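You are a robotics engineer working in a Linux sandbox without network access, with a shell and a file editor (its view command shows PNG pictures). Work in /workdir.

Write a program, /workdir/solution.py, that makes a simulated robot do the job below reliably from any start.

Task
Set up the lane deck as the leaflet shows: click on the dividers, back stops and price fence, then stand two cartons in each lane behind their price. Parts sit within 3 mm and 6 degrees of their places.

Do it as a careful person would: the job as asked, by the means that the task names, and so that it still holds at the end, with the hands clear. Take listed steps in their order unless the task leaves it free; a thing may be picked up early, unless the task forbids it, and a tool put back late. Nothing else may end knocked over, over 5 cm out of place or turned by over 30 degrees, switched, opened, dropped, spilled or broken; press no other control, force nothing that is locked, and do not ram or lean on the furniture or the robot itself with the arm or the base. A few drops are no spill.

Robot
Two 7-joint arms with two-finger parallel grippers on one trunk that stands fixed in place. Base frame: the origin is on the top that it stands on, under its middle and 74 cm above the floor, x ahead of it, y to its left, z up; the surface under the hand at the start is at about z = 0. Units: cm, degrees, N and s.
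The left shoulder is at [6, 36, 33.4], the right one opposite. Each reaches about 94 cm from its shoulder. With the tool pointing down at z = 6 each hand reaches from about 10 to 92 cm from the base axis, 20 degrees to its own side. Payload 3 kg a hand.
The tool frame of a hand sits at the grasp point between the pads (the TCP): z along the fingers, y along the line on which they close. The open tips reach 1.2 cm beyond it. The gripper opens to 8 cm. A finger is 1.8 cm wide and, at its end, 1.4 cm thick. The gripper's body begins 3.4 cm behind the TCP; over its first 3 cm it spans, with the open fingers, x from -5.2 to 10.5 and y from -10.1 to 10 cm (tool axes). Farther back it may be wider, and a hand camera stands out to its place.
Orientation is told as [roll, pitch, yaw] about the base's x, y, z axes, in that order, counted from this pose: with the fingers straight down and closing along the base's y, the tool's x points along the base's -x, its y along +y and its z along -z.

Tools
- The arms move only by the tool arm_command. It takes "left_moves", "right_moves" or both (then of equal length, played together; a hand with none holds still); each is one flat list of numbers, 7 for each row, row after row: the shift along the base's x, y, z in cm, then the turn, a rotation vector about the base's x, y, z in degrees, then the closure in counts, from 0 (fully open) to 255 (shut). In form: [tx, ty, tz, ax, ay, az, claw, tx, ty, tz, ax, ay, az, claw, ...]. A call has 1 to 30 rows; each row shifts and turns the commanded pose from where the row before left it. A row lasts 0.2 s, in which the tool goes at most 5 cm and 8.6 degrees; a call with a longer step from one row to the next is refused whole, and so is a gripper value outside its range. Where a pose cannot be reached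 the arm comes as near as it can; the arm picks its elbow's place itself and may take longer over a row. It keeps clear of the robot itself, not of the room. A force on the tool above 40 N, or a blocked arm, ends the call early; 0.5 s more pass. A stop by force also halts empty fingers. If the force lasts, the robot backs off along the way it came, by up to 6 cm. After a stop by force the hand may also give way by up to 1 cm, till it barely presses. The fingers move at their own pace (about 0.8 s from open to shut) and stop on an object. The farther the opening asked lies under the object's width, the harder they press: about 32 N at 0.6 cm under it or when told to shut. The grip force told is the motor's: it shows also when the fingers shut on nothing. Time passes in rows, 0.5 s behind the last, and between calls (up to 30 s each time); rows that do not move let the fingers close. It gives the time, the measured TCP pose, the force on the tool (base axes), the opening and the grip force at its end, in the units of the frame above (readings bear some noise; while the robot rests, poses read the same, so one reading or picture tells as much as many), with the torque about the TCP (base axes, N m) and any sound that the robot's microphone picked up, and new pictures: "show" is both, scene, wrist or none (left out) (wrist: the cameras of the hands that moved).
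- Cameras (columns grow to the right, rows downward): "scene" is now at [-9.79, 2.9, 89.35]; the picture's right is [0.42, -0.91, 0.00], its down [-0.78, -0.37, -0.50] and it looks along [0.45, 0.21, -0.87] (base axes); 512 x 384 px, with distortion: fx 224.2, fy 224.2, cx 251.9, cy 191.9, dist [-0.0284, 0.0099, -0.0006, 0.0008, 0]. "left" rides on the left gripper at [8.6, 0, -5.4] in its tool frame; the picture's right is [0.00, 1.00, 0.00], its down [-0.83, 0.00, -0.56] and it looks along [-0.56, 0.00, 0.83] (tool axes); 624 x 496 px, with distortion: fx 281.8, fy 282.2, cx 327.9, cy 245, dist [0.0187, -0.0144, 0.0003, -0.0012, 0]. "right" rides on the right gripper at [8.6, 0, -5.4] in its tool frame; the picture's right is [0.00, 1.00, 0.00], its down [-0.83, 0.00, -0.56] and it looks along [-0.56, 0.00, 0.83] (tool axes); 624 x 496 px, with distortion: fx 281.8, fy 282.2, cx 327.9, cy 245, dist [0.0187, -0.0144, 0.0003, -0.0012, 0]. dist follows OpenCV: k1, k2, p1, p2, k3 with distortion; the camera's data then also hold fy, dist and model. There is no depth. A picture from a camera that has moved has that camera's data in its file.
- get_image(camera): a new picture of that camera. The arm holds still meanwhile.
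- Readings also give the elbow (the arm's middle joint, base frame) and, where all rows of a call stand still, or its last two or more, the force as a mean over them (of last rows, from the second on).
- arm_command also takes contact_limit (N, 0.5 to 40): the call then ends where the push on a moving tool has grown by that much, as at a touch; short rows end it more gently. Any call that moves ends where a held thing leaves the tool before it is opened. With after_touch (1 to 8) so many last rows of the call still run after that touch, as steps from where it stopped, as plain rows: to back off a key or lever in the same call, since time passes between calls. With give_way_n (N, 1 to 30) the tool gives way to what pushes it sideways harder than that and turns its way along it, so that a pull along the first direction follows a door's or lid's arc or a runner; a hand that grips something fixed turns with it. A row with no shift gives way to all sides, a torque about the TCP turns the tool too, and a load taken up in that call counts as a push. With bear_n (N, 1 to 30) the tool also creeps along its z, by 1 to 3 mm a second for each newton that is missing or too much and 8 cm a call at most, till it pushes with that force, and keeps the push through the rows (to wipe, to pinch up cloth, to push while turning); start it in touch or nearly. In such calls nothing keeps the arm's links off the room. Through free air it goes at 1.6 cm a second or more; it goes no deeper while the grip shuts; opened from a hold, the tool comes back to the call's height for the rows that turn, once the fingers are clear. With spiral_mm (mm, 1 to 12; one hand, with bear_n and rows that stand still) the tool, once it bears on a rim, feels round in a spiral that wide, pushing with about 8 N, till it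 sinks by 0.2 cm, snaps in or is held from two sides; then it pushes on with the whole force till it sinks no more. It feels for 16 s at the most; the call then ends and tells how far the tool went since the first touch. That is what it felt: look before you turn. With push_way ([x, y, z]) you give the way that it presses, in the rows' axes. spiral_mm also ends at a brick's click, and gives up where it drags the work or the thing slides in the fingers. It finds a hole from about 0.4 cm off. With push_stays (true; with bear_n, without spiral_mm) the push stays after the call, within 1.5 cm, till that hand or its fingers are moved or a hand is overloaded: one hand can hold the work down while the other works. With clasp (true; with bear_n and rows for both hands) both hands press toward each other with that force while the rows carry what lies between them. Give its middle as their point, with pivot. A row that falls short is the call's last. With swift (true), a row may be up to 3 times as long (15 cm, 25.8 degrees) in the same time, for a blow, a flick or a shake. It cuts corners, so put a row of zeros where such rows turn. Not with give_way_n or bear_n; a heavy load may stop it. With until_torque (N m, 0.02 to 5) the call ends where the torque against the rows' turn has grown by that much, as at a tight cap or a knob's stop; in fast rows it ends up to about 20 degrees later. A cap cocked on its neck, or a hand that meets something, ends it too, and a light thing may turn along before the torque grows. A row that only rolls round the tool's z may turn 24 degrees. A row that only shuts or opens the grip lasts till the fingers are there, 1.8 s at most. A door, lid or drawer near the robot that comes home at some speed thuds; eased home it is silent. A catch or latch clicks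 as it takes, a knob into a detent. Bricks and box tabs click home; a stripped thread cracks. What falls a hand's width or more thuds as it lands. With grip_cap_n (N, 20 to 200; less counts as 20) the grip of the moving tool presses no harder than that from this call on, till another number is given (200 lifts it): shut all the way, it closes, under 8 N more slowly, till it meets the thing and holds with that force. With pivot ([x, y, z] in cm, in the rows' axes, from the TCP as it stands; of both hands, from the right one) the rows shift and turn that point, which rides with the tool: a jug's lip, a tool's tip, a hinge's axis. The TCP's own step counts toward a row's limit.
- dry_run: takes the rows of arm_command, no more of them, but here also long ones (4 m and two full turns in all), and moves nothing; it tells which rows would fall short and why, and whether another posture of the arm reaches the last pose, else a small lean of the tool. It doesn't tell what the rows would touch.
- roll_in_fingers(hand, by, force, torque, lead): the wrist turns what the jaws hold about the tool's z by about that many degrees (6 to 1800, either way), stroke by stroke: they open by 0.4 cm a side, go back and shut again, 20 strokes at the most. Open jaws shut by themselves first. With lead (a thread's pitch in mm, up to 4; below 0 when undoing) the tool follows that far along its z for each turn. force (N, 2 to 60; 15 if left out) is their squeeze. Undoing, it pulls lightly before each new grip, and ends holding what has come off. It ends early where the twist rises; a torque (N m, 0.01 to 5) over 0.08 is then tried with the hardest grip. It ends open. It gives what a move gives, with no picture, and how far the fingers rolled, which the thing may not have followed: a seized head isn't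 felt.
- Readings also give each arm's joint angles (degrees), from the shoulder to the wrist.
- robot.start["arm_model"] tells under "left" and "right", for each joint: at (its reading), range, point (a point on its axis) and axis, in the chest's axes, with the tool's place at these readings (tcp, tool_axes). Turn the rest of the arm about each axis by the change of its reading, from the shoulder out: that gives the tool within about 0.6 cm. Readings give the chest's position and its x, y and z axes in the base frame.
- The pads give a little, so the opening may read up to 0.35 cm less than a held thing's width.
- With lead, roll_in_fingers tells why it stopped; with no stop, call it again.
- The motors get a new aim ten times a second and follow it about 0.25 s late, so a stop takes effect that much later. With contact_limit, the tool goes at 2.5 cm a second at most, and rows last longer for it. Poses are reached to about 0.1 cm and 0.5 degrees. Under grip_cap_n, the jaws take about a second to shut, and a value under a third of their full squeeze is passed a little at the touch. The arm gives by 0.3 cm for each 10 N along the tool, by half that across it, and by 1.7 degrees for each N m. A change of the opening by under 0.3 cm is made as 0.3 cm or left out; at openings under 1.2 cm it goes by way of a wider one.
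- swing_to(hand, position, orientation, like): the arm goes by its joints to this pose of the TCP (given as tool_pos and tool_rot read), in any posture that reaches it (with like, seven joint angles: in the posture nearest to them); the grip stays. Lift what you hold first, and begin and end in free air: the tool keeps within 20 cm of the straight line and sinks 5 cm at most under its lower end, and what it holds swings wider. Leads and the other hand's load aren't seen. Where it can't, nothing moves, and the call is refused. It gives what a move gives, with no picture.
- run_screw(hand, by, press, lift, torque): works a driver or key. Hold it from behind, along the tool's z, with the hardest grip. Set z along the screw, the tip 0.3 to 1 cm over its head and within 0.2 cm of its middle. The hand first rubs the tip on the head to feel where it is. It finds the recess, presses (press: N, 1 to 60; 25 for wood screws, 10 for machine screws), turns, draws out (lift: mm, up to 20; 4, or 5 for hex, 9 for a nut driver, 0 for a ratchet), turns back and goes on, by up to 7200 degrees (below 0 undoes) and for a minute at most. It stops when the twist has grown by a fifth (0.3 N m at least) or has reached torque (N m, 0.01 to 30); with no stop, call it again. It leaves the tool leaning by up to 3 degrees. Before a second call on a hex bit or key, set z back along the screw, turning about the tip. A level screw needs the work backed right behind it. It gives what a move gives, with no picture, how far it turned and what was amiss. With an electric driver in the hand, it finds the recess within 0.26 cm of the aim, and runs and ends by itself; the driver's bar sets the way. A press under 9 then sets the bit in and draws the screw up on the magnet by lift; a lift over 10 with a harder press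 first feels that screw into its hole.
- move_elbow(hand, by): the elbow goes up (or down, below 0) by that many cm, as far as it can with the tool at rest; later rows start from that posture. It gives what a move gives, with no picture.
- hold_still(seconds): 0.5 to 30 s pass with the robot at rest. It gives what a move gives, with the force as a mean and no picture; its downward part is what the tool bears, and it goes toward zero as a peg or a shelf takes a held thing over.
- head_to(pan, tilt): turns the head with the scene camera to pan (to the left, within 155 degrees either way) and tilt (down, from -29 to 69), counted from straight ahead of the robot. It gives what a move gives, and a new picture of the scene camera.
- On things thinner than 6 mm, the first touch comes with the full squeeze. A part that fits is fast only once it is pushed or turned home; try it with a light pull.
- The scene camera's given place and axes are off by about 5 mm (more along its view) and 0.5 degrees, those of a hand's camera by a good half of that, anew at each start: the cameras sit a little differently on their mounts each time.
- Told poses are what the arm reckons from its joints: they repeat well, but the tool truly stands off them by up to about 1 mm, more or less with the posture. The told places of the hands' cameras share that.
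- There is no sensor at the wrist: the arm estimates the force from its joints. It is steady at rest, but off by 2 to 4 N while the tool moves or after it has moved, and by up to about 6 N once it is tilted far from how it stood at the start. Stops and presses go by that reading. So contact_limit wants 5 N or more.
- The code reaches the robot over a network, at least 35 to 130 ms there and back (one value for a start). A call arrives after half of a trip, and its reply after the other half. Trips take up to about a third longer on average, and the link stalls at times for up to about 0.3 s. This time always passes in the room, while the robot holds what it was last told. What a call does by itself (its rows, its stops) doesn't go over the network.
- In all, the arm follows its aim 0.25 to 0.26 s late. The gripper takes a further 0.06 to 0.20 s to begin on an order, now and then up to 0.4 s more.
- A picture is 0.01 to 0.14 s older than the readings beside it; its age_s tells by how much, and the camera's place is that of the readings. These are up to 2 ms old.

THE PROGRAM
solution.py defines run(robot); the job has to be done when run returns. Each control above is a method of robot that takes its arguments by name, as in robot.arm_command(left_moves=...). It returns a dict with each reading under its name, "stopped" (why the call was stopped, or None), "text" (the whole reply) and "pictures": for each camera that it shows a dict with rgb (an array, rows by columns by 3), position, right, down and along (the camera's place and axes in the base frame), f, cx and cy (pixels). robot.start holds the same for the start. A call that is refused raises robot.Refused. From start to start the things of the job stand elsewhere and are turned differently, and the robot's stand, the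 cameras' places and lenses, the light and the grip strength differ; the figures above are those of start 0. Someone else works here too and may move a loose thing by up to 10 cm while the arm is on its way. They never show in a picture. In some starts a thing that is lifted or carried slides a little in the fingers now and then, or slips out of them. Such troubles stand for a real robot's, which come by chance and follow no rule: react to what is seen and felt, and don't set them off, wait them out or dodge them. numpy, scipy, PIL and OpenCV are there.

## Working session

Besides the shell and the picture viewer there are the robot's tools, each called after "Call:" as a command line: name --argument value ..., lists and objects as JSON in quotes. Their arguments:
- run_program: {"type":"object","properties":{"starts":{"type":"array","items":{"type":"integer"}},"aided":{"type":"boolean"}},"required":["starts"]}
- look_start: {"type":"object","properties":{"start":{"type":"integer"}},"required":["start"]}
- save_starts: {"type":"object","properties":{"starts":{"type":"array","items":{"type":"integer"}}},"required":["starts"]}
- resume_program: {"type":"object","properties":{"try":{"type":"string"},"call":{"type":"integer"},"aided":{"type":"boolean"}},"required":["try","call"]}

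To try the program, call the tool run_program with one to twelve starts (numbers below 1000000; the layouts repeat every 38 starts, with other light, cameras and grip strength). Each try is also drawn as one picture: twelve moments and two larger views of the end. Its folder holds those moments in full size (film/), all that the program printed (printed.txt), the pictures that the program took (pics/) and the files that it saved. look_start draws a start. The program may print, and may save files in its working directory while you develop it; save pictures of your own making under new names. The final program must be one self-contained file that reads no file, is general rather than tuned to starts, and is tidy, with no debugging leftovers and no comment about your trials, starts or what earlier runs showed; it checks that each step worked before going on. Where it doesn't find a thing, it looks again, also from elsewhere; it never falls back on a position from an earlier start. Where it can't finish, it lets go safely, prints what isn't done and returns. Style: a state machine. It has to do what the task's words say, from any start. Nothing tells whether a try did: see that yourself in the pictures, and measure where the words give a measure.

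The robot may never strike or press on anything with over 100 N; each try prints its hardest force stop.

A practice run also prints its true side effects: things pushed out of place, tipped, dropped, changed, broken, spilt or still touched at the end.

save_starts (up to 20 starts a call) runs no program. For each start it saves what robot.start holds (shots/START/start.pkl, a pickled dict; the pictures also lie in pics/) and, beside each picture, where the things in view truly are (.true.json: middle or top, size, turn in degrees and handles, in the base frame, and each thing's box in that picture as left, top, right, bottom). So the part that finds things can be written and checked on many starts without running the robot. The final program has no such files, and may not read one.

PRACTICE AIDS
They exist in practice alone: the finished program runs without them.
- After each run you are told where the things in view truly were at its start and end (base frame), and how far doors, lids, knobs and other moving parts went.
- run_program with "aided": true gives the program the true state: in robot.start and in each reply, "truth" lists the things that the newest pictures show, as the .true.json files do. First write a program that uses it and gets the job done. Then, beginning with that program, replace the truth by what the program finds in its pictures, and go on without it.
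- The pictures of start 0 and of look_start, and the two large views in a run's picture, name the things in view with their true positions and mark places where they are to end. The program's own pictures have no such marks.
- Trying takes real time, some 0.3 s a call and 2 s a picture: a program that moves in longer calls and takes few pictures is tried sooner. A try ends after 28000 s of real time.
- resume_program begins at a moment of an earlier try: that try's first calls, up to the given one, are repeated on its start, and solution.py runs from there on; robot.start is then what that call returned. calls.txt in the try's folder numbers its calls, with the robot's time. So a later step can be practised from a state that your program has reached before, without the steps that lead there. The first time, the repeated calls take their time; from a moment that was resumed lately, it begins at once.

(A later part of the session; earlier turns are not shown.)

Call:
run_program --starts '[93,95,96,98,99,128]' --aided true

```text
start 93: the program ran to its end; ended at 810 s after 490 calls; force stops 0; side effects: none; picture: runs/040_start93/film.png
truly, at the start (base frame, cm): rose soap carton middle [43.9, -26.0, 4.3], turned -87.0 degrees; rose soap carton middle [43.1, -38.0, 4.3], turned -67.0 degrees; air freshener carton middle [19.8, -24.9, 3.9], turned -68.0 degrees; air freshener carton middle [24.3, -37.3, 3.9], turned -94.0 degrees; flush block carton middle [49.4, -26.1, 3.5], turned -85.0 degrees; flush block carton middle [54.3, -34.4, 3.5], turned -105.0 degrees; moth ball carton middle [35.7, -27.2, 3.7], turned -74.0 degrees; moth ball carton middle [36.9, -39.1, 3.7], turned 104.0 degrees; lane divider middle [41.0, 43.1, 2.0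], turned -99.0 degrees; lane divider middle [26.4, 38.8, 2.0], turned -65.0 degrees; lane divider middle [30.8, 32.0, 2.0], turned -85.0 degrees; lane divider middle [30.9, 27.7, 2.0], turned -90.0 degrees; lane divider middle [24.7, 23.0, 2.0], turned -76.0 degrees; back stop middle [42.1, 35.7, 2.8], turned -102.0 degrees; back stop middle [42.8, 24.3, 2.8], turned -71.0 degrees; back stop middle [55.0, 32.6, 2.8], turned -82.0 degrees
truly, at the end (base frame, cm): rose soap carton middle [31.3, 12.5, 5.7], turned -90.0 degrees; rose soap carton middle [28.2, 12.5, 5.7], turned -90.0 degrees; air freshener carton middle [31.8, 4.9, 5.3], turned -89.0 degrees; air freshener carton middle [28.4, 4.9, 5.3], turned -90.0 degrees; flush block carton middle [32.6, -2.8, 4.9], turned -90.0 degrees; flush block carton middle [28.6, -2.8, 4.9], turned -90.0 degrees; moth ball carton middle [31.6, -10.5, 5.1], turned -90.0 degrees; moth ball carton middle [28.3, -10.5, 5.1], turned 89.0 degrees; lane divider middle [33.4, -14.4, 3.4], turned -90.0 degrees; lane divider middle [33.4, 16.4, 3.4], turned -90.0 degrees; lane divider middle [33.4, -6.7, 3.4], turned -90.0 degrees; lane divider middle [33.4, 1.0, 3.4], turned -90.0 degrees; lane divider middle [33.4, 8.7, 3.4], turned -90.0 degrees; back stop middle [35.1, 4.9, 4.2], turned -89.0 degrees; back stop middle [34.7, -10.5, 4.2], turned -90.0 degrees; back stop middle [35.9, -2.8, 4.2], turned -90.0 degrees
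moth ball carton: it slipped from the fingers | moth ball carton: it slipped from the fingers | the lane deck is set up cpu 138

start 95: the program ran to its end; ended at 725 s after 437 calls; force stops 0; side effects: none; picture: runs/040_start95/film.png
truly, at the start (base frame, cm): rose soap carton middle [43.8, -12.5, 4.3], turned -82.0 degrees; rose soap carton middle [41.5, -22.5, 4.3], turned -133.0 degrees; air freshener carton middle [13.9, -4.0, 3.9], turned -106.0 degrees; air freshener carton middle [26.2, -21.7, 3.9], turned -66.0 degrees; flush block carton middle [52.2, -11.3, 3.5], turned -116.0 degrees; flush block carton middle [53.5, -26.4, 3.5], turned -62.0 degrees; moth ball carton middle [34.8, -12.2, 3.7], turned -74.0 degrees; moth ball carton middle [32.5, -23.4, 3.7], turned -99.0 degrees; lane divider middle [25.6, 52.9, 2.0], turned -63.0 degrees; lane divider middle [31.1, 46.5, 2.0], turned -87.0 degrees; lane divider middle [29.7, 42.0, 2.0], turned -93.0 degrees; lane divider middle [33.4, 37.2, 2.0], turned -81.0 degrees; lane divider middle [25.8, 32.4, 2.0], turned -84.0 degrees; back stop middle [43.1, 50.7, 2.8], turned -96.0 degrees; back stop middle [45.0, 28.1, 2.8], turned -104.0 degrees; back stop middle [62.7, 42.7, 2.8], turned -87.0 degrees
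truly, at the end (base frame, cm): rose soap carton middle [31.3, 22.6, 5.7], turned -90.0 degrees; rose soap carton middle [28.2, 22.5, 5.7], turned -90.0 degrees; air freshener carton middle [28.5, 14.8, 5.3], turned -90.0 degrees; air freshener carton middle [32.0, 14.8, 5.3], turned -90.0 degrees; flush block carton middle [32.6, 7.2, 4.9], turned -90.0 degrees; flush block carton middle [28.6, 7.2, 4.9], turned -90.0 degrees; moth ball carton middle [31.6, -0.6, 5.1], turned -90.0 degrees; moth ball carton middle [28.3, -0.6, 5.1], turned -90.0 degrees; lane divider middle [33.4, 26.4, 3.4], turned -90.0 degrees; lane divider middle [33.4, 3.3, 3.4], turned -90.0 degrees; lane divider middle [33.4, 11.0, 3.4], turned -90.0 degrees; lane divider middle [33.4, -4.4, 3.4], turned -90.0 degrees; lane divider middle [33.4, 18.7, 3.4], turned -90.0 degrees; back stop middle [35.1, 14.8, 4.2], turned -90.0 degrees; back stop middle [34.7, -0.6, 4.2], turned -90.0 degrees; back stop middle [34.3, 22.5, 4.2], turned -90.0 degrees
the lane deck is set up cpu 119

start 96: the program ran to its end; ended at 921 s after 560 calls; force stops 0; side effects: none; picture: runs/040_start96/film.png
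truly, at the start (base frame, cm): rose soap carton middle [43.6, -24.1, 4.3], turned -62.0 degrees; rose soap carton middle [35.0, -34.6, 4.3], turned -173.0 degrees; air freshener carton middle [24.6, -23.4, 3.9], turned -112.0 degrees; air freshener carton middle [25.1, -35.8, 3.9], turned -79.0 degrees; flush block carton middle [51.2, -25.1, 3.5], turned -85.0 degrees; flush block carton middle [51.8, -36.1, 3.5], turned -50.0 degrees; moth ball carton middle [31.7, -24.5, 3.7], turned -96.0 degrees; moth ball carton middle [37.2, -28.5, 3.7], turned -89.0 degrees; lane divider middle [33.8, 43.8, 2.0], turned -80.0 degrees; lane divider middle [30.0, 37.8, 2.0], turned -94.0 degrees; lane divider middle [32.5, 32.2, 2.0], turned -100.0 degrees; lane divider middle [30.6, 26.9, 2.0], turned -89.0 degrees; lane divider middle [34.8, 23.2, 2.0], turned -87.0 degrees; back stop middle [45.7, 37.7, 2.8], turned -85.0 degrees; back stop middle [43.7, 31.7, 2.8], turned -89.0 degrees; back stop middle [53.5, 39.7, 2.8], turned -62.0 degrees
truly, at the end (base frame, cm): rose soap carton middle [31.3, 12.5, 5.7], turned -90.0 degrees; rose soap carton middle [28.2, 12.5, 5.7], turned 90.0 degrees; air freshener carton middle [31.9, 4.8, 5.3], turned -90.0 degrees; air freshener carton middle [28.4, 4.8, 5.3], turned -90.0 degrees; flush block carton middle [32.4, -2.9, 4.9], turned -90.0 degrees; flush block carton middle [28.7, -2.7, 4.9], turned -90.0 degrees; moth ball carton middle [31.6, -10.6, 5.1], turned -90.0 degrees; moth ball carton middle [28.2, -10.6, 5.1], turned 90.0 degrees; lane divider middle [33.4, 8.7, 3.4], turned -90.0 degrees; lane divider middle [33.4, 16.4, 3.4], turned -90.0 degrees; lane divider middle [33.4, 1.0, 3.4], turned -90.0 degrees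; lane divider middle [33.4, -6.7, 3.4], turned -90.0 degrees; lane divider middle [33.4, -14.4, 3.4], turned -90.0 degrees; back stop middle [35.9, -2.8, 4.2], turned -90.0 degrees; back stop middle [34.7, -10.5, 4.2], turned -90.0 degrees; back stop middle [35.1, 4.9, 4.2], turned -90.0 degrees
divider: it slipped from the fingers | moth ball carton: it slipped from the fingers | air freshener carton: it slipped from the fingers | the lane deck is set up cpu 168

start 98: the program ran to its end; ended at 960 s after 557 calls; force stops 0; side effects: none; picture: runs/040_start98/film.png
truly, at the start (base frame, cm): rose soap carton middle [42.7, -14.9, 4.3], turned 169.0 degrees; rose soap carton middle [44.2, -21.7, 4.3], turned -99.0 degrees; air freshener carton middle [23.3, -14.7, 3.9], turned -121.0 degrees; air freshener carton middle [15.2, -23.6, 3.9], turned -66.0 degrees; flush block carton middle [59.4, -10.0, 3.5], turned -63.0 degrees; flush block carton middle [59.3, -18.2, 3.5], turned -80.0 degrees; moth ball carton middle [31.7, -15.5, 3.7], turned -100.0 degrees; moth ball carton middle [34.5, -28.4, 3.7], turned -59.0 degrees; lane divider middle [23.1, 54.0, 2.0], turned -98.0 degrees; lane divider middle [33.5, 47.1, 2.0], turned -87.0 degrees; lane divider middle [29.5, 42.7, 2.0], turned -83.0 degrees; lane divider middle [30.0, 37.2, 2.0], turned -92.0 degrees; lane divider middle [31.5, 32.7, 2.0], turned -92.0 degrees; back stop middle [38.5, 52.3, 2.8], turned -105.0 degrees; back stop middle [44.8, 34.2, 2.8], turned -82.0 degrees; back stop middle [49.9, 46.1, 2.8], turned -72.0 degrees
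truly, at the end (base frame, cm): rose soap carton middle [28.1, 22.5, 5.7], turned 90.0 degrees; rose soap carton middle [31.4, 22.6, 5.7], turned -90.0 degrees; air freshener carton middle [31.9, 14.9, 5.3], turned -90.0 degrees; air freshener carton middle [28.5, 14.8, 5.3], turned -90.0 degrees; flush block carton middle [32.5, 7.1, 4.9], turned -91.0 degrees; flush block carton middle [28.7, 7.2, 4.9], turned -90.0 degrees; moth ball carton middle [31.7, -0.6, 5.1], turned -90.0 degrees; moth ball carton middle [28.4, -0.4, 5.1], turned -90.0 degrees; lane divider middle [33.4, 26.4, 3.4], turned -90.0 degrees; lane divider middle [33.4, 18.7, 3.4], turned -90.0 degrees; lane divider middle [33.4, 11.0, 3.4], turned -90.0 degrees; lane divider middle [33.4, 3.3, 3.4], turned -90.0 degrees; lane divider middle [33.4, -4.4, 3.4], turned 90.0 degrees; back stop middle [34.3, 22.6, 4.2], turned -90.0 degrees; back stop middle [34.7, -0.5, 4.2], turned -90.0 degrees; back stop middle [35.1, 14.9, 4.2], turned -90.0 degrees
divider: it slipped from the fingers | divider: it slipped from the fingers | flush block carton: it is not where it was seen | the front rose soap carton is off its place | the lane deck is set up cpu 149

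start 99: the program ran to its end; ended at 680 s after 421 calls; force stops 0; side effects: none; picture: runs/040_start99/film.png
truly, at the start (base frame, cm): rose soap carton middle [44.2, -12.3, 4.3], turned -82.0 degrees; rose soap carton middle [40.6, -28.0, 4.3], turned -109.0 degrees; air freshener carton middle [19.9, -11.2, 3.9], turned -111.0 degrees; air freshener carton middle [18.8, -21.3, 3.9], turned -60.0 degrees; flush block carton middle [50.8, -10.8, 3.5], turned -90.0 degrees; flush block carton middle [49.9, -25.2, 3.5], turned -80.0 degrees; moth ball carton middle [34.2, -13.6, 3.7], turned -88.0 degrees; moth ball carton middle [32.3, -21.2, 3.7], turned -78.0 degrees; lane divider middle [24.1, 53.5, 2.0], turned -96.0 degrees; lane divider middle [21.9, 47.5, 2.0], turned -101.0 degrees; lane divider middle [31.2, 42.0, 2.0], turned -94.0 degrees; lane divider middle [31.1, 37.9, 2.0], turned -96.0 degrees; lane divider middle [31.1, 32.6, 2.0], turned -89.0 degrees; back stop middle [35.5, 50.6, 2.8], turned -65.0 degrees; back stop middle [42.2, 38.5, 2.8], turned -106.0 degrees; back stop middle [56.1, 39.3, 2.8], turned -102.0 degrees
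truly, at the end (base frame, cm): rose soap carton middle [31.1, 22.6, 5.7], turned -89.0 degrees; rose soap carton middle [28.3, 22.7, 5.7], turned -90.0 degrees; air freshener carton middle [31.9, 14.9, 5.3], turned -90.0 degrees; air freshener carton middle [28.5, 14.9, 5.3], turned 90.0 degrees; flush block carton middle [32.6, 7.1, 4.9], turned -90.0 degrees; flush block carton middle [28.6, 7.2, 4.9], turned -90.0 degrees; moth ball carton middle [31.6, -0.7, 5.1], turned -90.0 degrees; moth ball carton middle [28.3, -0.5, 5.1], turned -90.0 degrees; lane divider middle [33.4, 11.0, 3.4], turned -90.0 degrees; lane divider middle [33.4, 26.4, 3.4], turned -90.0 degrees; lane divider middle [33.4, 18.7, 3.4], turned -90.0 degrees; lane divider middle [33.4, 3.3, 3.4], turned -90.0 degrees; lane divider middle [33.4, -4.4, 3.4], turned -90.0 degrees; back stop middle [34.3, 22.6, 4.2], turned -90.0 degrees; back stop middle [35.9, 7.2, 4.2], turned -90.0 degrees; back stop middle [35.1, 14.9, 4.2], turned -90.0 degrees
the lane deck is set up cpu 115

start 128: the program ran to its end; ended at 854 s after 495 calls; force stops 0; side effects: none; picture: runs/040_start128/film.png
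truly, at the start (base frame, cm): rose soap carton middle [42.3, -23.4, 4.3], turned 143.0 degrees; rose soap carton middle [55.8, -30.1, 4.3], turned -75.0 degrees; air freshener carton middle [25.6, -23.6, 3.9], turned -94.0 degrees; air freshener carton middle [13.4, -22.7, 3.9], turned -85.0 degrees; flush block carton middle [48.8, -20.0, 3.5], turned -90.0 degrees; flush block carton middle [37.5, -43.3, 3.5], turned -99.0 degrees; moth ball carton middle [35.0, -24.5, 3.7], turned -112.0 degrees; moth ball carton middle [33.6, -34.9, 3.7], turned 9.0 degrees; lane divider middle [39.8, 43.0, 2.0], turned -93.0 degrees; lane divider middle [28.3, 37.7, 2.0], turned -104.0 degrees; lane divider middle [34.1, 32.2, 2.0], turned -91.0 degrees; lane divider middle [26.6, 26.6, 2.0], turned -89.0 degrees; lane divider middle [32.4, 22.9, 2.0], turned -86.0 degrees; back stop middle [55.9, 26.6, 2.8], turned -103.0 degrees; back stop middle [44.2, 25.9, 2.8], turned -91.0 degrees; back stop middle [62.5, 29.3, 2.8], turned -115.0 degrees
truly, at the end (base frame, cm): rose soap carton middle [31.3, 12.6, 5.7], turned 90.0 degrees; rose soap carton middle [28.2, 12.6, 5.7], turned -90.0 degrees; air freshener carton middle [31.8, 4.8, 5.3], turned -90.0 degrees; air freshener carton middle [28.3, 4.8, 5.3], turned -90.0 degrees; flush block carton middle [32.5, -2.8, 4.9], turned -89.0 degrees; flush block carton middle [28.6, -2.7, 4.9], turned 90.0 degrees; moth ball carton middle [31.6, -10.6, 5.1], turned -90.0 degrees; moth ball carton middle [28.3, -10.6, 5.1], turned 90.0 degrees; lane divider middle [33.4, -14.4, 3.4], turned -90.0 degrees; lane divider middle [33.4, 16.4, 3.4], turned -90.0 degrees; lane divider middle [33.4, 1.0, 3.4], turned -90.0 degrees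; lane divider middle [33.4, 8.7, 3.4], turned -90.0 degrees; lane divider middle [33.4, -6.7, 3.4], turned -90.0 degrees; back stop middle [35.1, 4.9, 4.2], turned -90.0 degrees; back stop middle [34.7, -10.5, 4.2], turned -90.0 degrees; back stop middle [34.3, 12.6, 4.2], turned -90.0 degrees
the lane deck is set up cpu 187
```

```bash
cd /workdir && cat dev/evs.sh dev/ev.sh; for r in runs/040_*; do echo $r; grep -n "HEARD.*pop\|REFUSED\|TRUTH aim.*FAR\|out of reach" $r/notes.txt | grep -v "aim back stop off(tool) \[ *-\?[1-9][0-9]*\." | cut -c1-190; done
```

```text
for d in runs/$1_*; do echo == $d; sh dev/ev.sh $(basename $d) ${2:-200} | grep -v "changed by as\|TRUTH a[a-z]* back stop\|force on the tool ch\|TRUTH aim"; done
# key events of a run folder
grep -n -E "PRINT|STOPPED|REFUSED|FAR|Traceback|Error" runs/$1/notes.txt | sed -E 's/ q \[[^]]*\]//' | cut -c1-${2:-210}
runs/040_start128
runs/040_start93
runs/040_start95
runs/040_start96
runs/040_start98
178:    TRUTH aim divider off(tool) [-0.01  0.08 -0.06] tilt 46 yaw 36.0 mine -154.7 FAR
799:    TRUTH aim moth ball carton off(tool) [-0.05 -0.01  0.49] tilt 1 yaw -90.0 mine -90.3 FAR
runs/040_start99
```

Call:
run_program --starts '[132,135,176,160,123,101]' --aided true

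```text
start 132: the program ran to its end; ended at 1402 s after 839 calls; force stops 0; side effects: none; picture: runs/041_start132/film.png
truly, at the start (base frame, cm): rose soap carton middle [36.1, -8.1, 4.3], turned -153.0 degrees; rose soap carton middle [34.7, -15.1, 4.3], turned -94.0 degrees; air freshener carton middle [16.5, -8.5, 3.9], turned -49.0 degrees; air freshener carton middle [9.3, -19.8, 3.9], turned -96.0 degrees; flush block carton middle [43.6, -8.3, 3.5], turned -95.0 degrees; flush block carton middle [44.1, -19.9, 3.5], turned -99.0 degrees; moth ball carton middle [26.8, -7.6, 3.7], turned -91.0 degrees; moth ball carton middle [27.5, -19.1, 3.7], turned -87.0 degrees; lane divider middle [27.4, 56.2, 2.0], turned -85.0 degrees; lane divider middle [24.4, 52.0, 2.0], turned -86.0 degrees; lane divider middle [25.1, 46.1, 2.0], turned -88.0 degrees; lane divider middle [28.6, 42.2, 2.0], turned -87.0 degrees; lane divider middle [26.3, 38.1, 2.0], turned -87.0 degrees; back stop middle [38.4, 55.9, 2.8], turned -74.0 degrees; back stop middle [38.1, 42.8, 2.8], turned -83.0 degrees; back stop middle [49.1, 53.2, 2.8], turned -101.0 degrees
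truly, at the end (base frame, cm): rose soap carton middle [26.4, 27.5, 5.7], turned -90.0 degrees; rose soap carton middle [23.2, 27.6, 5.7], turned -90.0 degrees; air freshener carton middle [26.8, 19.8, 5.3], turned -90.0 degrees; air freshener carton middle [23.4, 20.0, 5.3], turned 90.0 degrees; flush block carton middle [27.5, 12.2, 4.9], turned -90.0 degrees; flush block carton middle [23.6, 12.2, 4.9], turned -91.0 degrees; moth ball carton middle [26.7, 4.5, 5.1], turned -90.0 degrees; moth ball carton middle [23.2, 4.5, 5.1], turned -90.0 degrees; lane divider middle [28.4, 0.6, 3.4], turned -90.0 degrees; lane divider middle [28.4, 8.3, 3.4], turned -90.0 degrees; lane divider middle [28.4, 31.4, 3.4], turned -90.0 degrees; lane divider middle [28.4, 16.0, 3.4], turned -90.0 degrees; lane divider middle [28.4, 23.7, 3.4], turned -90.0 degrees; back stop middle [30.9, 12.1, 4.2], turned -90.0 degrees; back stop middle [29.7, 4.5, 4.2], turned -90.0 degrees; back stop middle [30.1, 19.9, 4.2], turned -90.0 degrees
 back stop: it had to be pushed into the open | back stop: it had to be pushed into the open | back stop: it had to be pushed into the open | back stop: it had to be pushed into the open | back stop: it had to be pushed into the open | back stop: it had to be pushed into the open | back stop: it had to be pushed into the open | back stop: it had to be pushed into the open | the lane deck is set up cpu 262

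start 135: the program ran to its end; ended at 1376 s after 728 calls; force stops 0; side effects: none; picture: runs/041_start135/film.png
truly, at the start (base frame, cm): rose soap carton middle [39.0, -14.4, 4.3], turned -103.0 degrees; rose soap carton middle [38.3, -27.4, 4.3], turned -101.0 degrees; air freshener carton middle [10.6, -6.8, 3.9], turned -90.0 degrees; air freshener carton middle [15.2, -22.8, 3.9], turned -115.0 degrees; flush block carton middle [47.8, -19.2, 3.5], turned -105.0 degrees; flush block carton middle [56.3, -16.7, 3.5], turned -122.0 degrees; moth ball carton middle [29.7, -21.7, 3.7], turned -102.0 degrees; moth ball carton middle [29.6, -33.2, 3.7], turned -124.0 degrees; lane divider middle [25.2, 46.9, 2.0], turned -77.0 degrees; lane divider middle [24.2, 41.2, 2.0], turned -97.0 degrees; lane divider middle [26.5, 37.1, 2.0], turned -88.0 degrees; lane divider middle [27.0, 31.4, 2.0], turned -90.0 degrees; lane divider middle [26.5, 27.7, 2.0], turned -92.0 degrees; back stop middle [36.5, 44.1, 2.8], turned -70.0 degrees; back stop middle [37.5, 35.7, 2.8], turned -70.0 degrees; back stop middle [43.2, 39.9, 2.8], turned -84.0 degrees
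truly, at the end (base frame, cm): rose soap carton middle [39.0, -14.4, 4.3], turned -103.0 degrees; rose soap carton middle [38.3, -27.4, 4.3], turned -101.0 degrees; air freshener carton middle [10.6, -6.8, 3.9], turned -90.0 degrees; air freshener carton middle [15.2, -22.8, 3.9], turned -115.0 degrees; flush block carton middle [47.8, -19.2, 3.5], turned -105.0 degrees; flush block carton middle [56.3, -16.7, 3.5], turned -122.0 degrees; moth ball carton middle [29.7, -21.7, 3.7], turned -102.0 degrees; moth ball carton middle [29.6, -33.2, 3.7], turned -124.0 degrees; lane divider middle [28.4, 6.0, 3.4], turned -90.0 degrees; lane divider middle [15.8, 24.7, 1.4], turned 122.0 degrees; lane divider middle [28.4, 13.7, 3.4], turned -90.0 degrees; lane divider middle [28.4, -1.7, 3.4], turned -90.0 degrees; lane divider middle [28.4, -9.4, 3.4], turned -90.0 degrees; back stop middle [36.5, 44.1, 2.8], turned -70.0 degrees; back stop middle [37.5, 35.7, 2.8], turned -70.0 degrees; back stop middle [43.2, 39.9, 2.8], turned -84.0 degrees
ay to set the divider 1 | no way to set the divider 1 | no way to set the divider 1 | no way to set the divider 1 | not done: divider 1, back stop 4, back stop 3, back stop 2, back stop 1, price fence, rear flush block carton, rear moth ball carton, rear air freshener carton, rear rose soap carton, front flush block carton, front moth ball carton, front air freshener carton, front rose soap carton cpu 336

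start 176: the program ran to its end; ended at 742 s after 465 calls; force stops 0; side effects: none; picture: runs/041_start176/film.png
truly, at the start (base frame, cm): rose soap carton middle [36.5, -29.3, 4.3], turned -77.0 degrees; rose soap carton middle [39.2, -41.4, 4.3], turned -90.0 degrees; air freshener carton middle [23.5, -31.4, 3.9], turned -123.0 degrees; air freshener carton middle [20.8, -41.9, 3.9], turned -98.0 degrees; flush block carton middle [43.3, -31.8, 3.5], turned -90.0 degrees; flush block carton middle [51.6, -40.4, 3.5], turned -99.0 degrees; moth ball carton middle [29.4, -28.6, 3.7], turned -90.0 degrees; moth ball carton middle [30.2, -40.7, 3.7], turned -23.0 degrees; lane divider middle [25.3, 37.5, 2.0], turned -74.0 degrees; lane divider middle [27.6, 31.4, 2.0], turned -83.0 degrees; lane divider middle [21.6, 26.3, 2.0], turned -85.0 degrees; lane divider middle [26.2, 22.0, 2.0], turned -87.0 degrees; lane divider middle [14.8, 17.6, 2.0], turned -95.0 degrees; back stop middle [35.7, 36.7, 2.8], turned -90.0 degrees; back stop middle [38.1, 23.1, 2.8], turned -93.0 degrees; back stop middle [47.6, 32.3, 2.8], turned -112.0 degrees
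truly, at the end (base frame, cm): rose soap carton middle [26.3, 7.5, 5.7], turned -90.0 degrees; rose soap carton middle [23.2, 7.5, 5.7], turned -90.0 degrees; air freshener carton middle [26.9, -0.3, 5.3], turned -90.0 degrees; air freshener carton middle [23.3, -0.1, 5.3], turned 90.0 degrees; flush block carton middle [27.5, -7.8, 4.9], turned -90.0 degrees; flush block carton middle [23.6, -7.7, 4.9], turned -90.0 degrees; moth ball carton middle [26.5, -15.6, 5.1], turned -90.0 degrees; moth ball carton middle [23.4, -15.6, 5.1], turned -90.0 degrees; lane divider middle [28.4, 11.4, 3.4], turned -90.0 degrees; lane divider middle [28.4, -11.7, 3.4], turned -90.0 degrees; lane divider middle [28.4, -4.0, 3.4], turned -90.0 degrees; lane divider middle [28.4, -19.4, 3.4], turned -90.0 degrees; lane divider middle [28.4, 3.7, 3.4], turned -90.0 degrees; back stop middle [30.9, -7.9, 4.2], turned -90.0 degrees; back stop middle [30.1, -0.2, 4.2], turned -90.0 degrees; back stop middle [29.7, -15.6, 4.2], turned -89.0 degrees
the lane deck is set up cpu 129

start 160: the program ran to its end; ended at 928 s after 555 calls; force stops 0; side effects: none; picture: runs/041_start160/film.png
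truly, at the start (base frame, cm): rose soap carton middle [44.7, 4.6, 4.3], turned -93.0 degrees; rose soap carton middle [43.6, -4.4, 4.3], turned -97.0 degrees; air freshener carton middle [21.7, 6.1, 3.9], turned -85.0 degrees; air freshener carton middle [24.7, -7.1, 3.9], turned -73.0 degrees; flush block carton middle [51.1, 7.4, 3.5], turned -103.0 degrees; flush block carton middle [54.3, -7.2, 3.5], turned -93.0 degrees; moth ball carton middle [35.3, 6.2, 3.7], turned -85.0 degrees; moth ball carton middle [32.4, -1.6, 3.7], turned -73.0 degrees; lane divider middle [18.1, 60.2, 2.0], turned -123.0 degrees; lane divider middle [27.3, 69.9, 2.0], turned -73.0 degrees; lane divider middle [32.0, 63.3, 2.0], turned -83.0 degrees; lane divider middle [31.5, 57.1, 2.0], turned -92.0 degrees; lane divider middle [27.5, 53.7, 2.0], turned -89.0 degrees; back stop middle [42.8, 69.7, 2.8], turned -70.0 degrees; back stop middle [56.0, 46.6, 2.8], turned -81.0 degrees; back stop middle [53.4, 70.4, 2.8], turned -91.0 degrees
truly, at the end (base frame, cm): rose soap carton middle [31.3, 42.6, 5.7], turned -90.0 degrees; rose soap carton middle [28.3, 42.6, 5.7], turned -90.0 degrees; air freshener carton middle [31.9, 35.1, 5.3], turned -91.0 degrees; air freshener carton middle [28.5, 35.1, 5.3], turned -90.0 degrees; flush block carton middle [28.5, 27.3, 4.9], turned -90.0 degrees; flush block carton middle [32.4, 27.3, 4.9], turned -90.0 degrees; moth ball carton middle [31.6, 19.4, 5.1], turned -90.0 degrees; moth ball carton middle [28.3, 19.5, 5.1], turned -90.0 degrees; lane divider middle [33.4, 38.7, 3.4], turned -90.0 degrees; lane divider middle [33.4, 15.6, 3.4], turned -90.0 degrees; lane divider middle [33.4, 46.4, 3.4], turned 90.0 degrees; lane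 divider middle [33.4, 23.3, 3.4], turned -90.0 degrees; lane divider middle [33.4, 31.0, 3.4], turned -90.0 degrees; back stop middle [35.9, 27.1, 4.2], turned -90.0 degrees; back stop middle [34.7, 19.5, 4.2], turned -90.0 degrees; back stop middle [35.1, 34.8, 4.2], turned -90.0 degrees
divider: it slipped from the fingers | flush block carton: it slipped from the fingers | the lane deck is set up cpu 161

start 123: the program ran to its end; ended at 777 s after 481 calls; force stops 0; side effects: none; picture: runs/041_start123/film.png
truly, at the start (base frame, cm): rose soap carton middle [47.0, 14.7, 4.3], turned -91.0 degrees; rose soap carton middle [39.6, -5.2, 4.3], turned 22.0 degrees; air freshener carton middle [20.7, 6.4, 3.9], turned -74.0 degrees; air freshener carton middle [15.1, -4.6, 3.9], turned -80.0 degrees; flush block carton middle [46.2, 5.6, 3.5], turned -113.0 degrees; flush block carton middle [39.5, 6.5, 3.5], turned -89.0 degrees; moth ball carton middle [32.1, 7.5, 3.7], turned -101.0 degrees; moth ball carton middle [33.0, 0.9, 3.7], turned 1.0 degrees; lane divider middle [26.2, 70.9, 2.0], turned -91.0 degrees; lane divider middle [28.4, 66.4, 2.0], turned -94.0 degrees; lane divider middle [31.0, 62.3, 2.0], turned -93.0 degrees; lane divider middle [29.7, 57.1, 2.0], turned -87.0 degrees; lane divider middle [30.3, 52.3, 2.0], turned -93.0 degrees; back stop middle [40.4, 64.4, 2.8], turned -93.0 degrees; back stop middle [42.1, 56.8, 2.8], turned -107.0 degrees; back stop middle [62.5, 59.9, 2.8], turned -68.0 degrees
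truly, at the end (base frame, cm): rose soap carton middle [31.3, 42.6, 5.7], turned -90.0 degrees; rose soap carton middle [28.2, 42.7, 5.7], turned 90.0 degrees; air freshener carton middle [31.9, 34.8, 5.3], turned -90.0 degrees; air freshener carton middle [28.4, 34.9, 5.3], turned -90.0 degrees; flush block carton middle [28.6, 27.2, 4.9], turned -90.0 degrees; flush block carton middle [32.5, 27.2, 4.9], turned -91.0 degrees; moth ball carton middle [31.6, 19.6, 5.1], turned -90.0 degrees; moth ball carton middle [28.3, 19.5, 5.1], turned 90.0 degrees; lane divider middle [33.4, 31.0, 3.4], turned -90.0 degrees; lane divider middle [33.4, 46.4, 3.4], turned -90.0 degrees; lane divider middle [33.4, 38.7, 3.4], turned -90.0 degrees; lane divider middle [33.4, 15.6, 3.4], turned -90.0 degrees; lane divider middle [33.4, 23.3, 3.4], turned -90.0 degrees; back stop middle [35.9, 27.2, 4.2], turned -90.0 degrees; back stop middle [34.7, 19.5, 4.2], turned -90.0 degrees; back stop middle [34.3, 42.6, 4.2], turned -90.0 degrees
the lane deck is set up cpu 159

start 101: the program ran to its end; ended at 1083 s after 624 calls; force stops 0; side effects: none; picture: runs/041_start101/film.png
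truly, at the start (base frame, cm): rose soap carton middle [42.9, -23.0, 4.3], turned -75.0 degrees; rose soap carton middle [41.7, -34.4, 4.3], turned -91.0 degrees; air freshener carton middle [20.7, -21.6, 3.9], turned -50.0 degrees; air freshener carton middle [20.7, -36.5, 3.9], turned -55.0 degrees; flush block carton middle [49.6, -24.7, 3.5], turned -102.0 degrees; flush block carton middle [47.9, -37.7, 3.5], turned -91.0 degrees; moth ball carton middle [35.0, -25.6, 3.7], turned 45.0 degrees; moth ball carton middle [34.5, -35.9, 3.7], turned -109.0 degrees; lane divider middle [31.7, 41.9, 2.0], turned -91.0 degrees; lane divider middle [24.4, 36.4, 2.0], turned -83.0 degrees; lane divider middle [29.6, 31.2, 2.0], turned -92.0 degrees; lane divider middle [31.3, 26.7, 2.0], turned -85.0 degrees; lane divider middle [30.3, 22.2, 2.0], turned -86.0 degrees; back stop middle [43.9, 35.8, 1.3], turned 20.0 degrees; back stop middle [44.5, 28.2, 2.8], turned -83.0 degrees; back stop middle [57.8, 23.7, 2.8], turned -86.0 degrees
truly, at the end (base frame, cm): rose soap carton middle [31.4, 12.5, 5.7], turned -90.0 degrees; rose soap carton middle [28.2, 12.6, 5.7], turned -90.0 degrees; air freshener carton middle [32.0, 4.9, 5.3], turned -90.0 degrees; air freshener carton middle [28.4, 4.9, 5.3], turned -90.0 degrees; flush block carton middle [32.5, -2.8, 4.9], turned -90.0 degrees; flush block carton middle [28.6, -2.8, 4.9], turned -90.0 degrees; moth ball carton middle [28.3, -10.6, 5.1], turned -90.0 degrees; moth ball carton middle [31.6, -10.6, 5.1], turned -90.0 degrees; lane divider middle [33.4, 8.7, 3.4], turned -90.0 degrees; lane divider middle [33.4, 16.4, 3.4], turned -90.0 degrees; lane divider middle [33.4, 1.0, 3.4], turned -90.0 degrees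; lane divider middle [33.4, -6.7, 3.4], turned -90.0 degrees; lane divider middle [33.4, -14.4, 3.4], turned -90.0 degrees; back stop middle [34.3, 12.6, 4.2], turned -90.0 degrees; back stop middle [35.9, -2.9, 4.2], turned -90.0 degrees; back stop middle [35.1, 4.8, 4.2], turned -90.0 degrees
price fence: it had to be pushed into the open | divider: it slipped from the fingers | moth ball carton: it slipped from the fingers | the lane deck is set up cpu 193
```

```bash
cd /workdir && grep -n "PRINT\|PLAN\|STATE choose" runs/041_start135/notes.txt | cut -c1-220; echo; grep -n "PRINT\|PLAN" runs/041_start132/notes.txt | cut -c1-220 | sed -n 5,50p
```

```text
53:STATE choose 0
56:  PLAN Move right divider [26.37 27.72  2.  ] -> divider 5 [28.31 -9.35  1.4 ] grip [0.  0.  3.6] 0.3 z [ 0.  0. -1.] cost 7.3 cpu 5.9
85:STATE choose 1
86:  PLAN Move right divider [26.9  31.44  2.  ] -> divider 4 [28.3  -1.65  1.4 ] grip [0.  0.  3.1] 0.3 z [-0.26  0.   -0.97] cost 5.4 cpu 5.7
117:STATE choose 2
122:  PLAN Move left divider [25.09 46.88  2.  ] -> divider 3 [28.3   6.05  1.4 ] grip [0.  0.  3.1] 0.3 z [-0.5   0.   -0.87] cost 5.7 cpu 4.0
151:STATE choose 3
152:  PLAN Move left divider [26.37 37.12  2.  ] -> divider 2 [28.29 13.75  1.4 ] grip [0.  0.  4.1] 0.3 z [-0.5   0.   -0.87] cost 8.1 cpu 2.2
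181:STATE choose 4
182:  PLAN Move left divider [24.14 41.23  2.  ] -> divider 1 [28.29 21.45  1.4 ] grip [-2.   0.   3.1] 0.3 z [ 0.5   0.   -0.87] cost 7.1 cpu 1.1
199:PRINT divider: it slipped from the fingers
229:STATE choose 5
232:  PLAN Push right divider [27.7  25.44  1.2 ] -> None [26.38 23.91  2.47] grip [-8.44  0.82  0.11] 0.0 z [-0.01 -0.77  0.63] cost 21.2 cpu 8.8
246:PRINT divider: it had to be pushed into the open
279:STATE choose 6
283:  PLAN Push right divider [26.66 25.25  1.18] -> None [25.34 23.71  2.44] grip [-8.44  0.87  0.13] 0.0 z [-0.01 -0.78  0.63] cost 21.5 cpu 8.5
297:PRINT divider: it had to be pushed into the open
330:STATE choose 7
334:  PLAN Push right divider [25.6  24.89  1.12] -> None [24.27 23.35  2.39] grip [ 8.44 -0.92  0.2 ] 0.0 z [0.01 0.78 0.63] cost 22.4 cpu 7.0
348:PRINT divider: it had to be pushed into the open
381:STATE choose 8
385:  PLAN Push right divider [24.57 24.8   1.14] -> None [23.19 23.25  2.4 ] grip [-8.47  1.06  0.37] 0.0 z [-0.01 -0.78  0.63] cost 22.3 cpu 7.0
399:PRINT divider: it had to be pushed into the open
436:STATE choose 9
440:  PLAN Push right divider [23.63 24.75  1.21] -> None [22.23 23.2   2.46] grip [-8.48  1.12  0.45] 0.0 z [-0.01 -0.78  0.63] cost 22.6 cpu 6.7
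454:PRINT divider: it had to be pushed into the open
490:STATE choose 10
493:  PLAN Push right divider [22.6  24.7   1.15] -> None [21.18 23.14  2.4 ] grip [-8.48  1.2   0.54] 0.0 z [-0.01 -0.78  0.63] cost 23.8 cpu 6.4
506:PRINT divider: it had to be pushed into the open
542:STATE choose 11
545:  PLAN Push right divider [21.64 24.66  1.15] -> None [20.2  23.1   2.41] grip [-7.59  1.27  0.65] 0.0 z [-0.01 -0.78  0.63] cost 25.1 cpu 6.4
558:PRINT divider: it had to be pushed into the open
595:STATE choose 12
598:  PLAN Push right divider [20.19 24.74  1.15] -> None [18.72 23.18  2.41] grip [-7.59  1.37  0.76] 0.0 z [-0.01 -0.78  0.63] cost 26.9 cpu 6.9
611:PRINT divider: it had to be pushed into the open
648:STATE choose 13
651:  PLAN Push right divider [18.81 24.83  1.14] -> None [17.33 23.27  2.4 ] grip [-7.59  1.42  0.82] 0.0 z [-0.01 -0.78  0.63] cost 28.6 cpu 5.4
664:PRINT divider: it had to be pushed into the open
701:STATE choose 14
704:  PLAN Push right divider [17.27 24.87  1.16] -> None [15.78 23.32  2.42] grip [-7.58  1.45  0.86] 0.0 z [-0.01 -0.78  0.63] cost 30.4 cpu 4.9
717:PRINT divider: it had to be pushed into the open
753:STATE choose 15
757:PRINT no way to set the divider 1
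803:STATE choose 16
829:PRINT no way to set the divider 1
877:STATE choose 17
903:PRINT no way to set the divider 1
951:STATE choose 18
977:PRINT no way to set the divider 1
980:PRINT not done: divider 1, back stop 4, back stop 3, back stop 2, back stop 1, price fence, rear flush block carton, rear moth ball carton, rear air freshener carton, rear rose soap carton, front flush block carton, 

176:  PLAN Move left divider [25.14 46.17  2.  ] -> divider 1 [28.52 31.5   1.4 ] grip [0.  0.  3.1] 0.3 z [-0.5   0.   -0.87] cost 4.6 cpu 0.6
230:  PLAN Move left back stop [49.15 53.21  2.8 ] -> back stop 4 [29.73  4.55  1.4 ] grip [-1.1  0.   5. ] 0.4 z [ 0.  0. -1.] cost 3.6 cpu 3.3
260:  PLAN Move left back stop [38.16 42.84  2.8 ] -> back stop 3 [30.95 12.24  1.4 ] grip [-1.1  0.   5. ] 0.4 z [ 0.    0.26 -0.97] cost 3.2 cpu 2.0
290:  PLAN Move left back stop [38.48 55.93  2.8 ] -> back stop 2 [30.18 19.94  1.4 ] grip [-1.1  0.   5. ] 0.4 z [ 0.    0.26 -0.97] cost 4.8 cpu 1.3
306:PRINT back stop: it slipped from the fingers
339:  PLAN Move left back stop [53.99 40.65  2.8 ] -> None [43.57 46.05  0.  ] grip [-1.1  0.   5. ] 0.4 z [ 0.   -0.5  -0.87] cost 7.2 cpu 8.9
368:  PLAN Move left back stop [43.57 46.05  2.8 ] -> back stop 2 [30.18 19.94  1.4 ] grip [-1.1  0.   5. ] 0.4 z [ 0.    0.26 -0.97] cost 4.2 cpu 1.0
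393:  PLAN Move left price fence [41.71 21.09  1.7 ] -> None [40.57 46.06  0.  ] grip [-0.65  3.6   2.9 ] 0.3 z [ 0.   -0.26 -0.97] cost 4.5 cpu 3.3
421:  PLAN Push right back stop [38.35 22.07  0.37] -> None [38.53 18.04  1.55] grip [-3.47 -0.33  5.91] 0.0 z [0.91 0.   0.42] cost 20.9 cpu 4.8
434:PRINT back stop: it had to be pushed into the open
467:  PLAN Push right back stop [38.45 21.51  0.37] -> None [38.58 17.47  1.55] grip [-3.45 -0.12  3.5 ] 0.0 z [ 0.91 -0.    0.42] cost 20.9 cpu 4.2
480:PRINT back stop: it had to be pushed into the open
512:  PLAN Push right back stop [38.46 21.14  0.37] -> None [38.55 17.11  1.55] grip [-3.45 -0.09  3.5 ] 0.0 z [ 0.91 -0.    0.42] cost 20.9 cpu 4.3
524:PRINT back stop: it had to be pushed into the open
556:  PLAN Push right back stop [38.52 20.72  0.37] -> None [38.59 16.68  1.55] grip [-3.45 -0.07  3.51] 0.0 z [0.91 0.   0.42] cost 20.9 cpu 5.2
569:PRINT back stop: it had to be pushed into the open
601:  PLAN Push right back stop [38.54 20.27  0.37] -> None [38.61 16.23  1.55] grip [-3.45 -0.07  3.51] 0.0 z [ 0.91 -0.    0.42] cost 20.9 cpu 5.0
613:PRINT back stop: it had to be pushed into the open
646:  PLAN Push right back stop [38.57 19.86  0.37] -> None [38.62 15.82  1.55] grip [-3.45 -0.05  3.51] 0.0 z [0.91 0.   0.42] cost 20.9 cpu 5.1
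659:PRINT back stop: it had to be pushed into the open
691:  PLAN Push right back stop [38.56 19.52  0.37] -> None [38.59 15.48  1.55] grip [-3.44 -0.09  5.83] 0.0 z [0.91 0.   0.42] cost 20.9 cpu 5.2
703:PRINT back stop: it had to be pushed into the open
735:  PLAN Push right back stop [38.61 18.9   0.37] -> None [40.75 14.23  1.55] grip [-3.51  2.16  3.62] 0.0 z [ 0.91 -0.    0.42] cost 2.6 cpu 5.5
748:PRINT back stop: it had to be pushed into the open
781:  PLAN Push right back stop [39.16 18.38  0.37] -> None [40.69 15.84  1.55] grip [-2.59  3.3   1.65] 0.0 z [0.91 0.   0.42] cost 2.5 cpu 7.0
793:PRINT back stop: it had to be pushed into the open
826:  PLAN Handover right back stop [40.83 18.33  0.37] -> None [44.01 10.76 17.49] grip [-1.4  0.   0.6] 4.2 z [0.97 0.   0.26] cost 9.0 cpu 7.1
857:  PLAN Move left back stop [44.23 12.   19.95] -> None [40.47 16.06  0.  ] grip [-1.09  0.03  5.79] 4.2 z [ 0. -0. -1.] cost 2.4 cpu 0.2
876:  PLAN Move right back stop [40.47 16.06  2.8 ] -> back stop 1 [29.41 27.65  1.4 ] grip [-1.1  0.   5. ] 0.4 z [ 0.  0. -1.] cost 3.2 cpu 2.0
937:  PLAN Move left price fence [40.82 45.97  1.7 ] -> None [40.53 34.06  0.  ] grip [-0.65  1.6   2.9 ] 0.3 z [ 0.   -0.26 -0.97] cost 10.4 cpu 22.6
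961:  PLAN Move left price fence [40.53 34.06  1.7 ] -> price fence [20.87 16.13  1.4 ] grip [-0.65 -3.6   3.4 ] 0.3 z [ 0.    0.26 -0.97] cost 7.0 cpu 3.4
1014:  PLAN Move left flush block carton [43.47 -8.22  3.5 ] -> rear flush block carton [27.55 12.25  1.4 ] grip [0.  0.  6.3] 5.5 z [ 0.26  0.   -0.97] cost 2.9 cpu 3.9
1043:  PLAN Move left moth ball carton [26.82 -7.49  3.7 ] -> rear moth ball carton [26.63  4.56  1.4 ] grip [0.  0.  7.5] 5.5 z [ 0.  0. -1.] cost 2.9 cpu 2.9
1075:  PLAN Move right air freshener carton [16.48 -8.3   3.9 ] -> rear air freshener carton [26.98 19.96  1.4 ] grip [0.  0.  7.6] 5.5 z [-0.26  0.   -0.97] cost 5.5 cpu 2.3
1104:  PLAN Move right rose soap carton [36.05 -7.97  4.25] -> rear rose soap carton [26.41 27.66  1.4 ] grip [0.  0.  8.6] 5.5 z [ 0.26  0.   -0.97] cost 6.5 cpu 2.6
1157:  PLAN Move right flush block carton [ 44.05 -19.82   3.5 ] -> front flush block carton [23.65 12.27  1.4 ] grip [0.  0.  5.7] 5.5 z [ 0.  0. -1.] cost 4.0 cpu 2.4
1188:  PLAN Move left moth ball carton [ 27.55 -18.97   3.7 ] -> front moth ball carton [23.33  4.57  1.4 ] grip [0.  0.  7.5] 5.5 z [-0.26  0.   -0.97] cost 4.4 cpu 1.4
1218:  PLAN Move right air freshener carton [  9.39 -19.61   3.9 ] -> None [40.41 -1.94  0.  ] grip [0.  0.  6.5] 3.2 z [ 0.    0.71 -0.71] cost 19.0 cpu 18.6
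1244:  PLAN Move right air freshener carton [40.41 -1.94  3.9 ] -> front air freshener carton [23.48 19.97  1.4 ] grip [0.  0.  7.6] 5.5 z [ 0.  0. -1.] cost 7.2 cpu 1.3
1270:  PLAN Move right rose soap carton [ 34.61 -14.93   4.25] -> front rose soap carton [23.31 27.67  1.4 ] grip [0.  0.  8.6] 5.5 z [-0.5   0.   -0.87] cost 6.8 cpu 1.5
1325:PRINT the lane deck is set up
```

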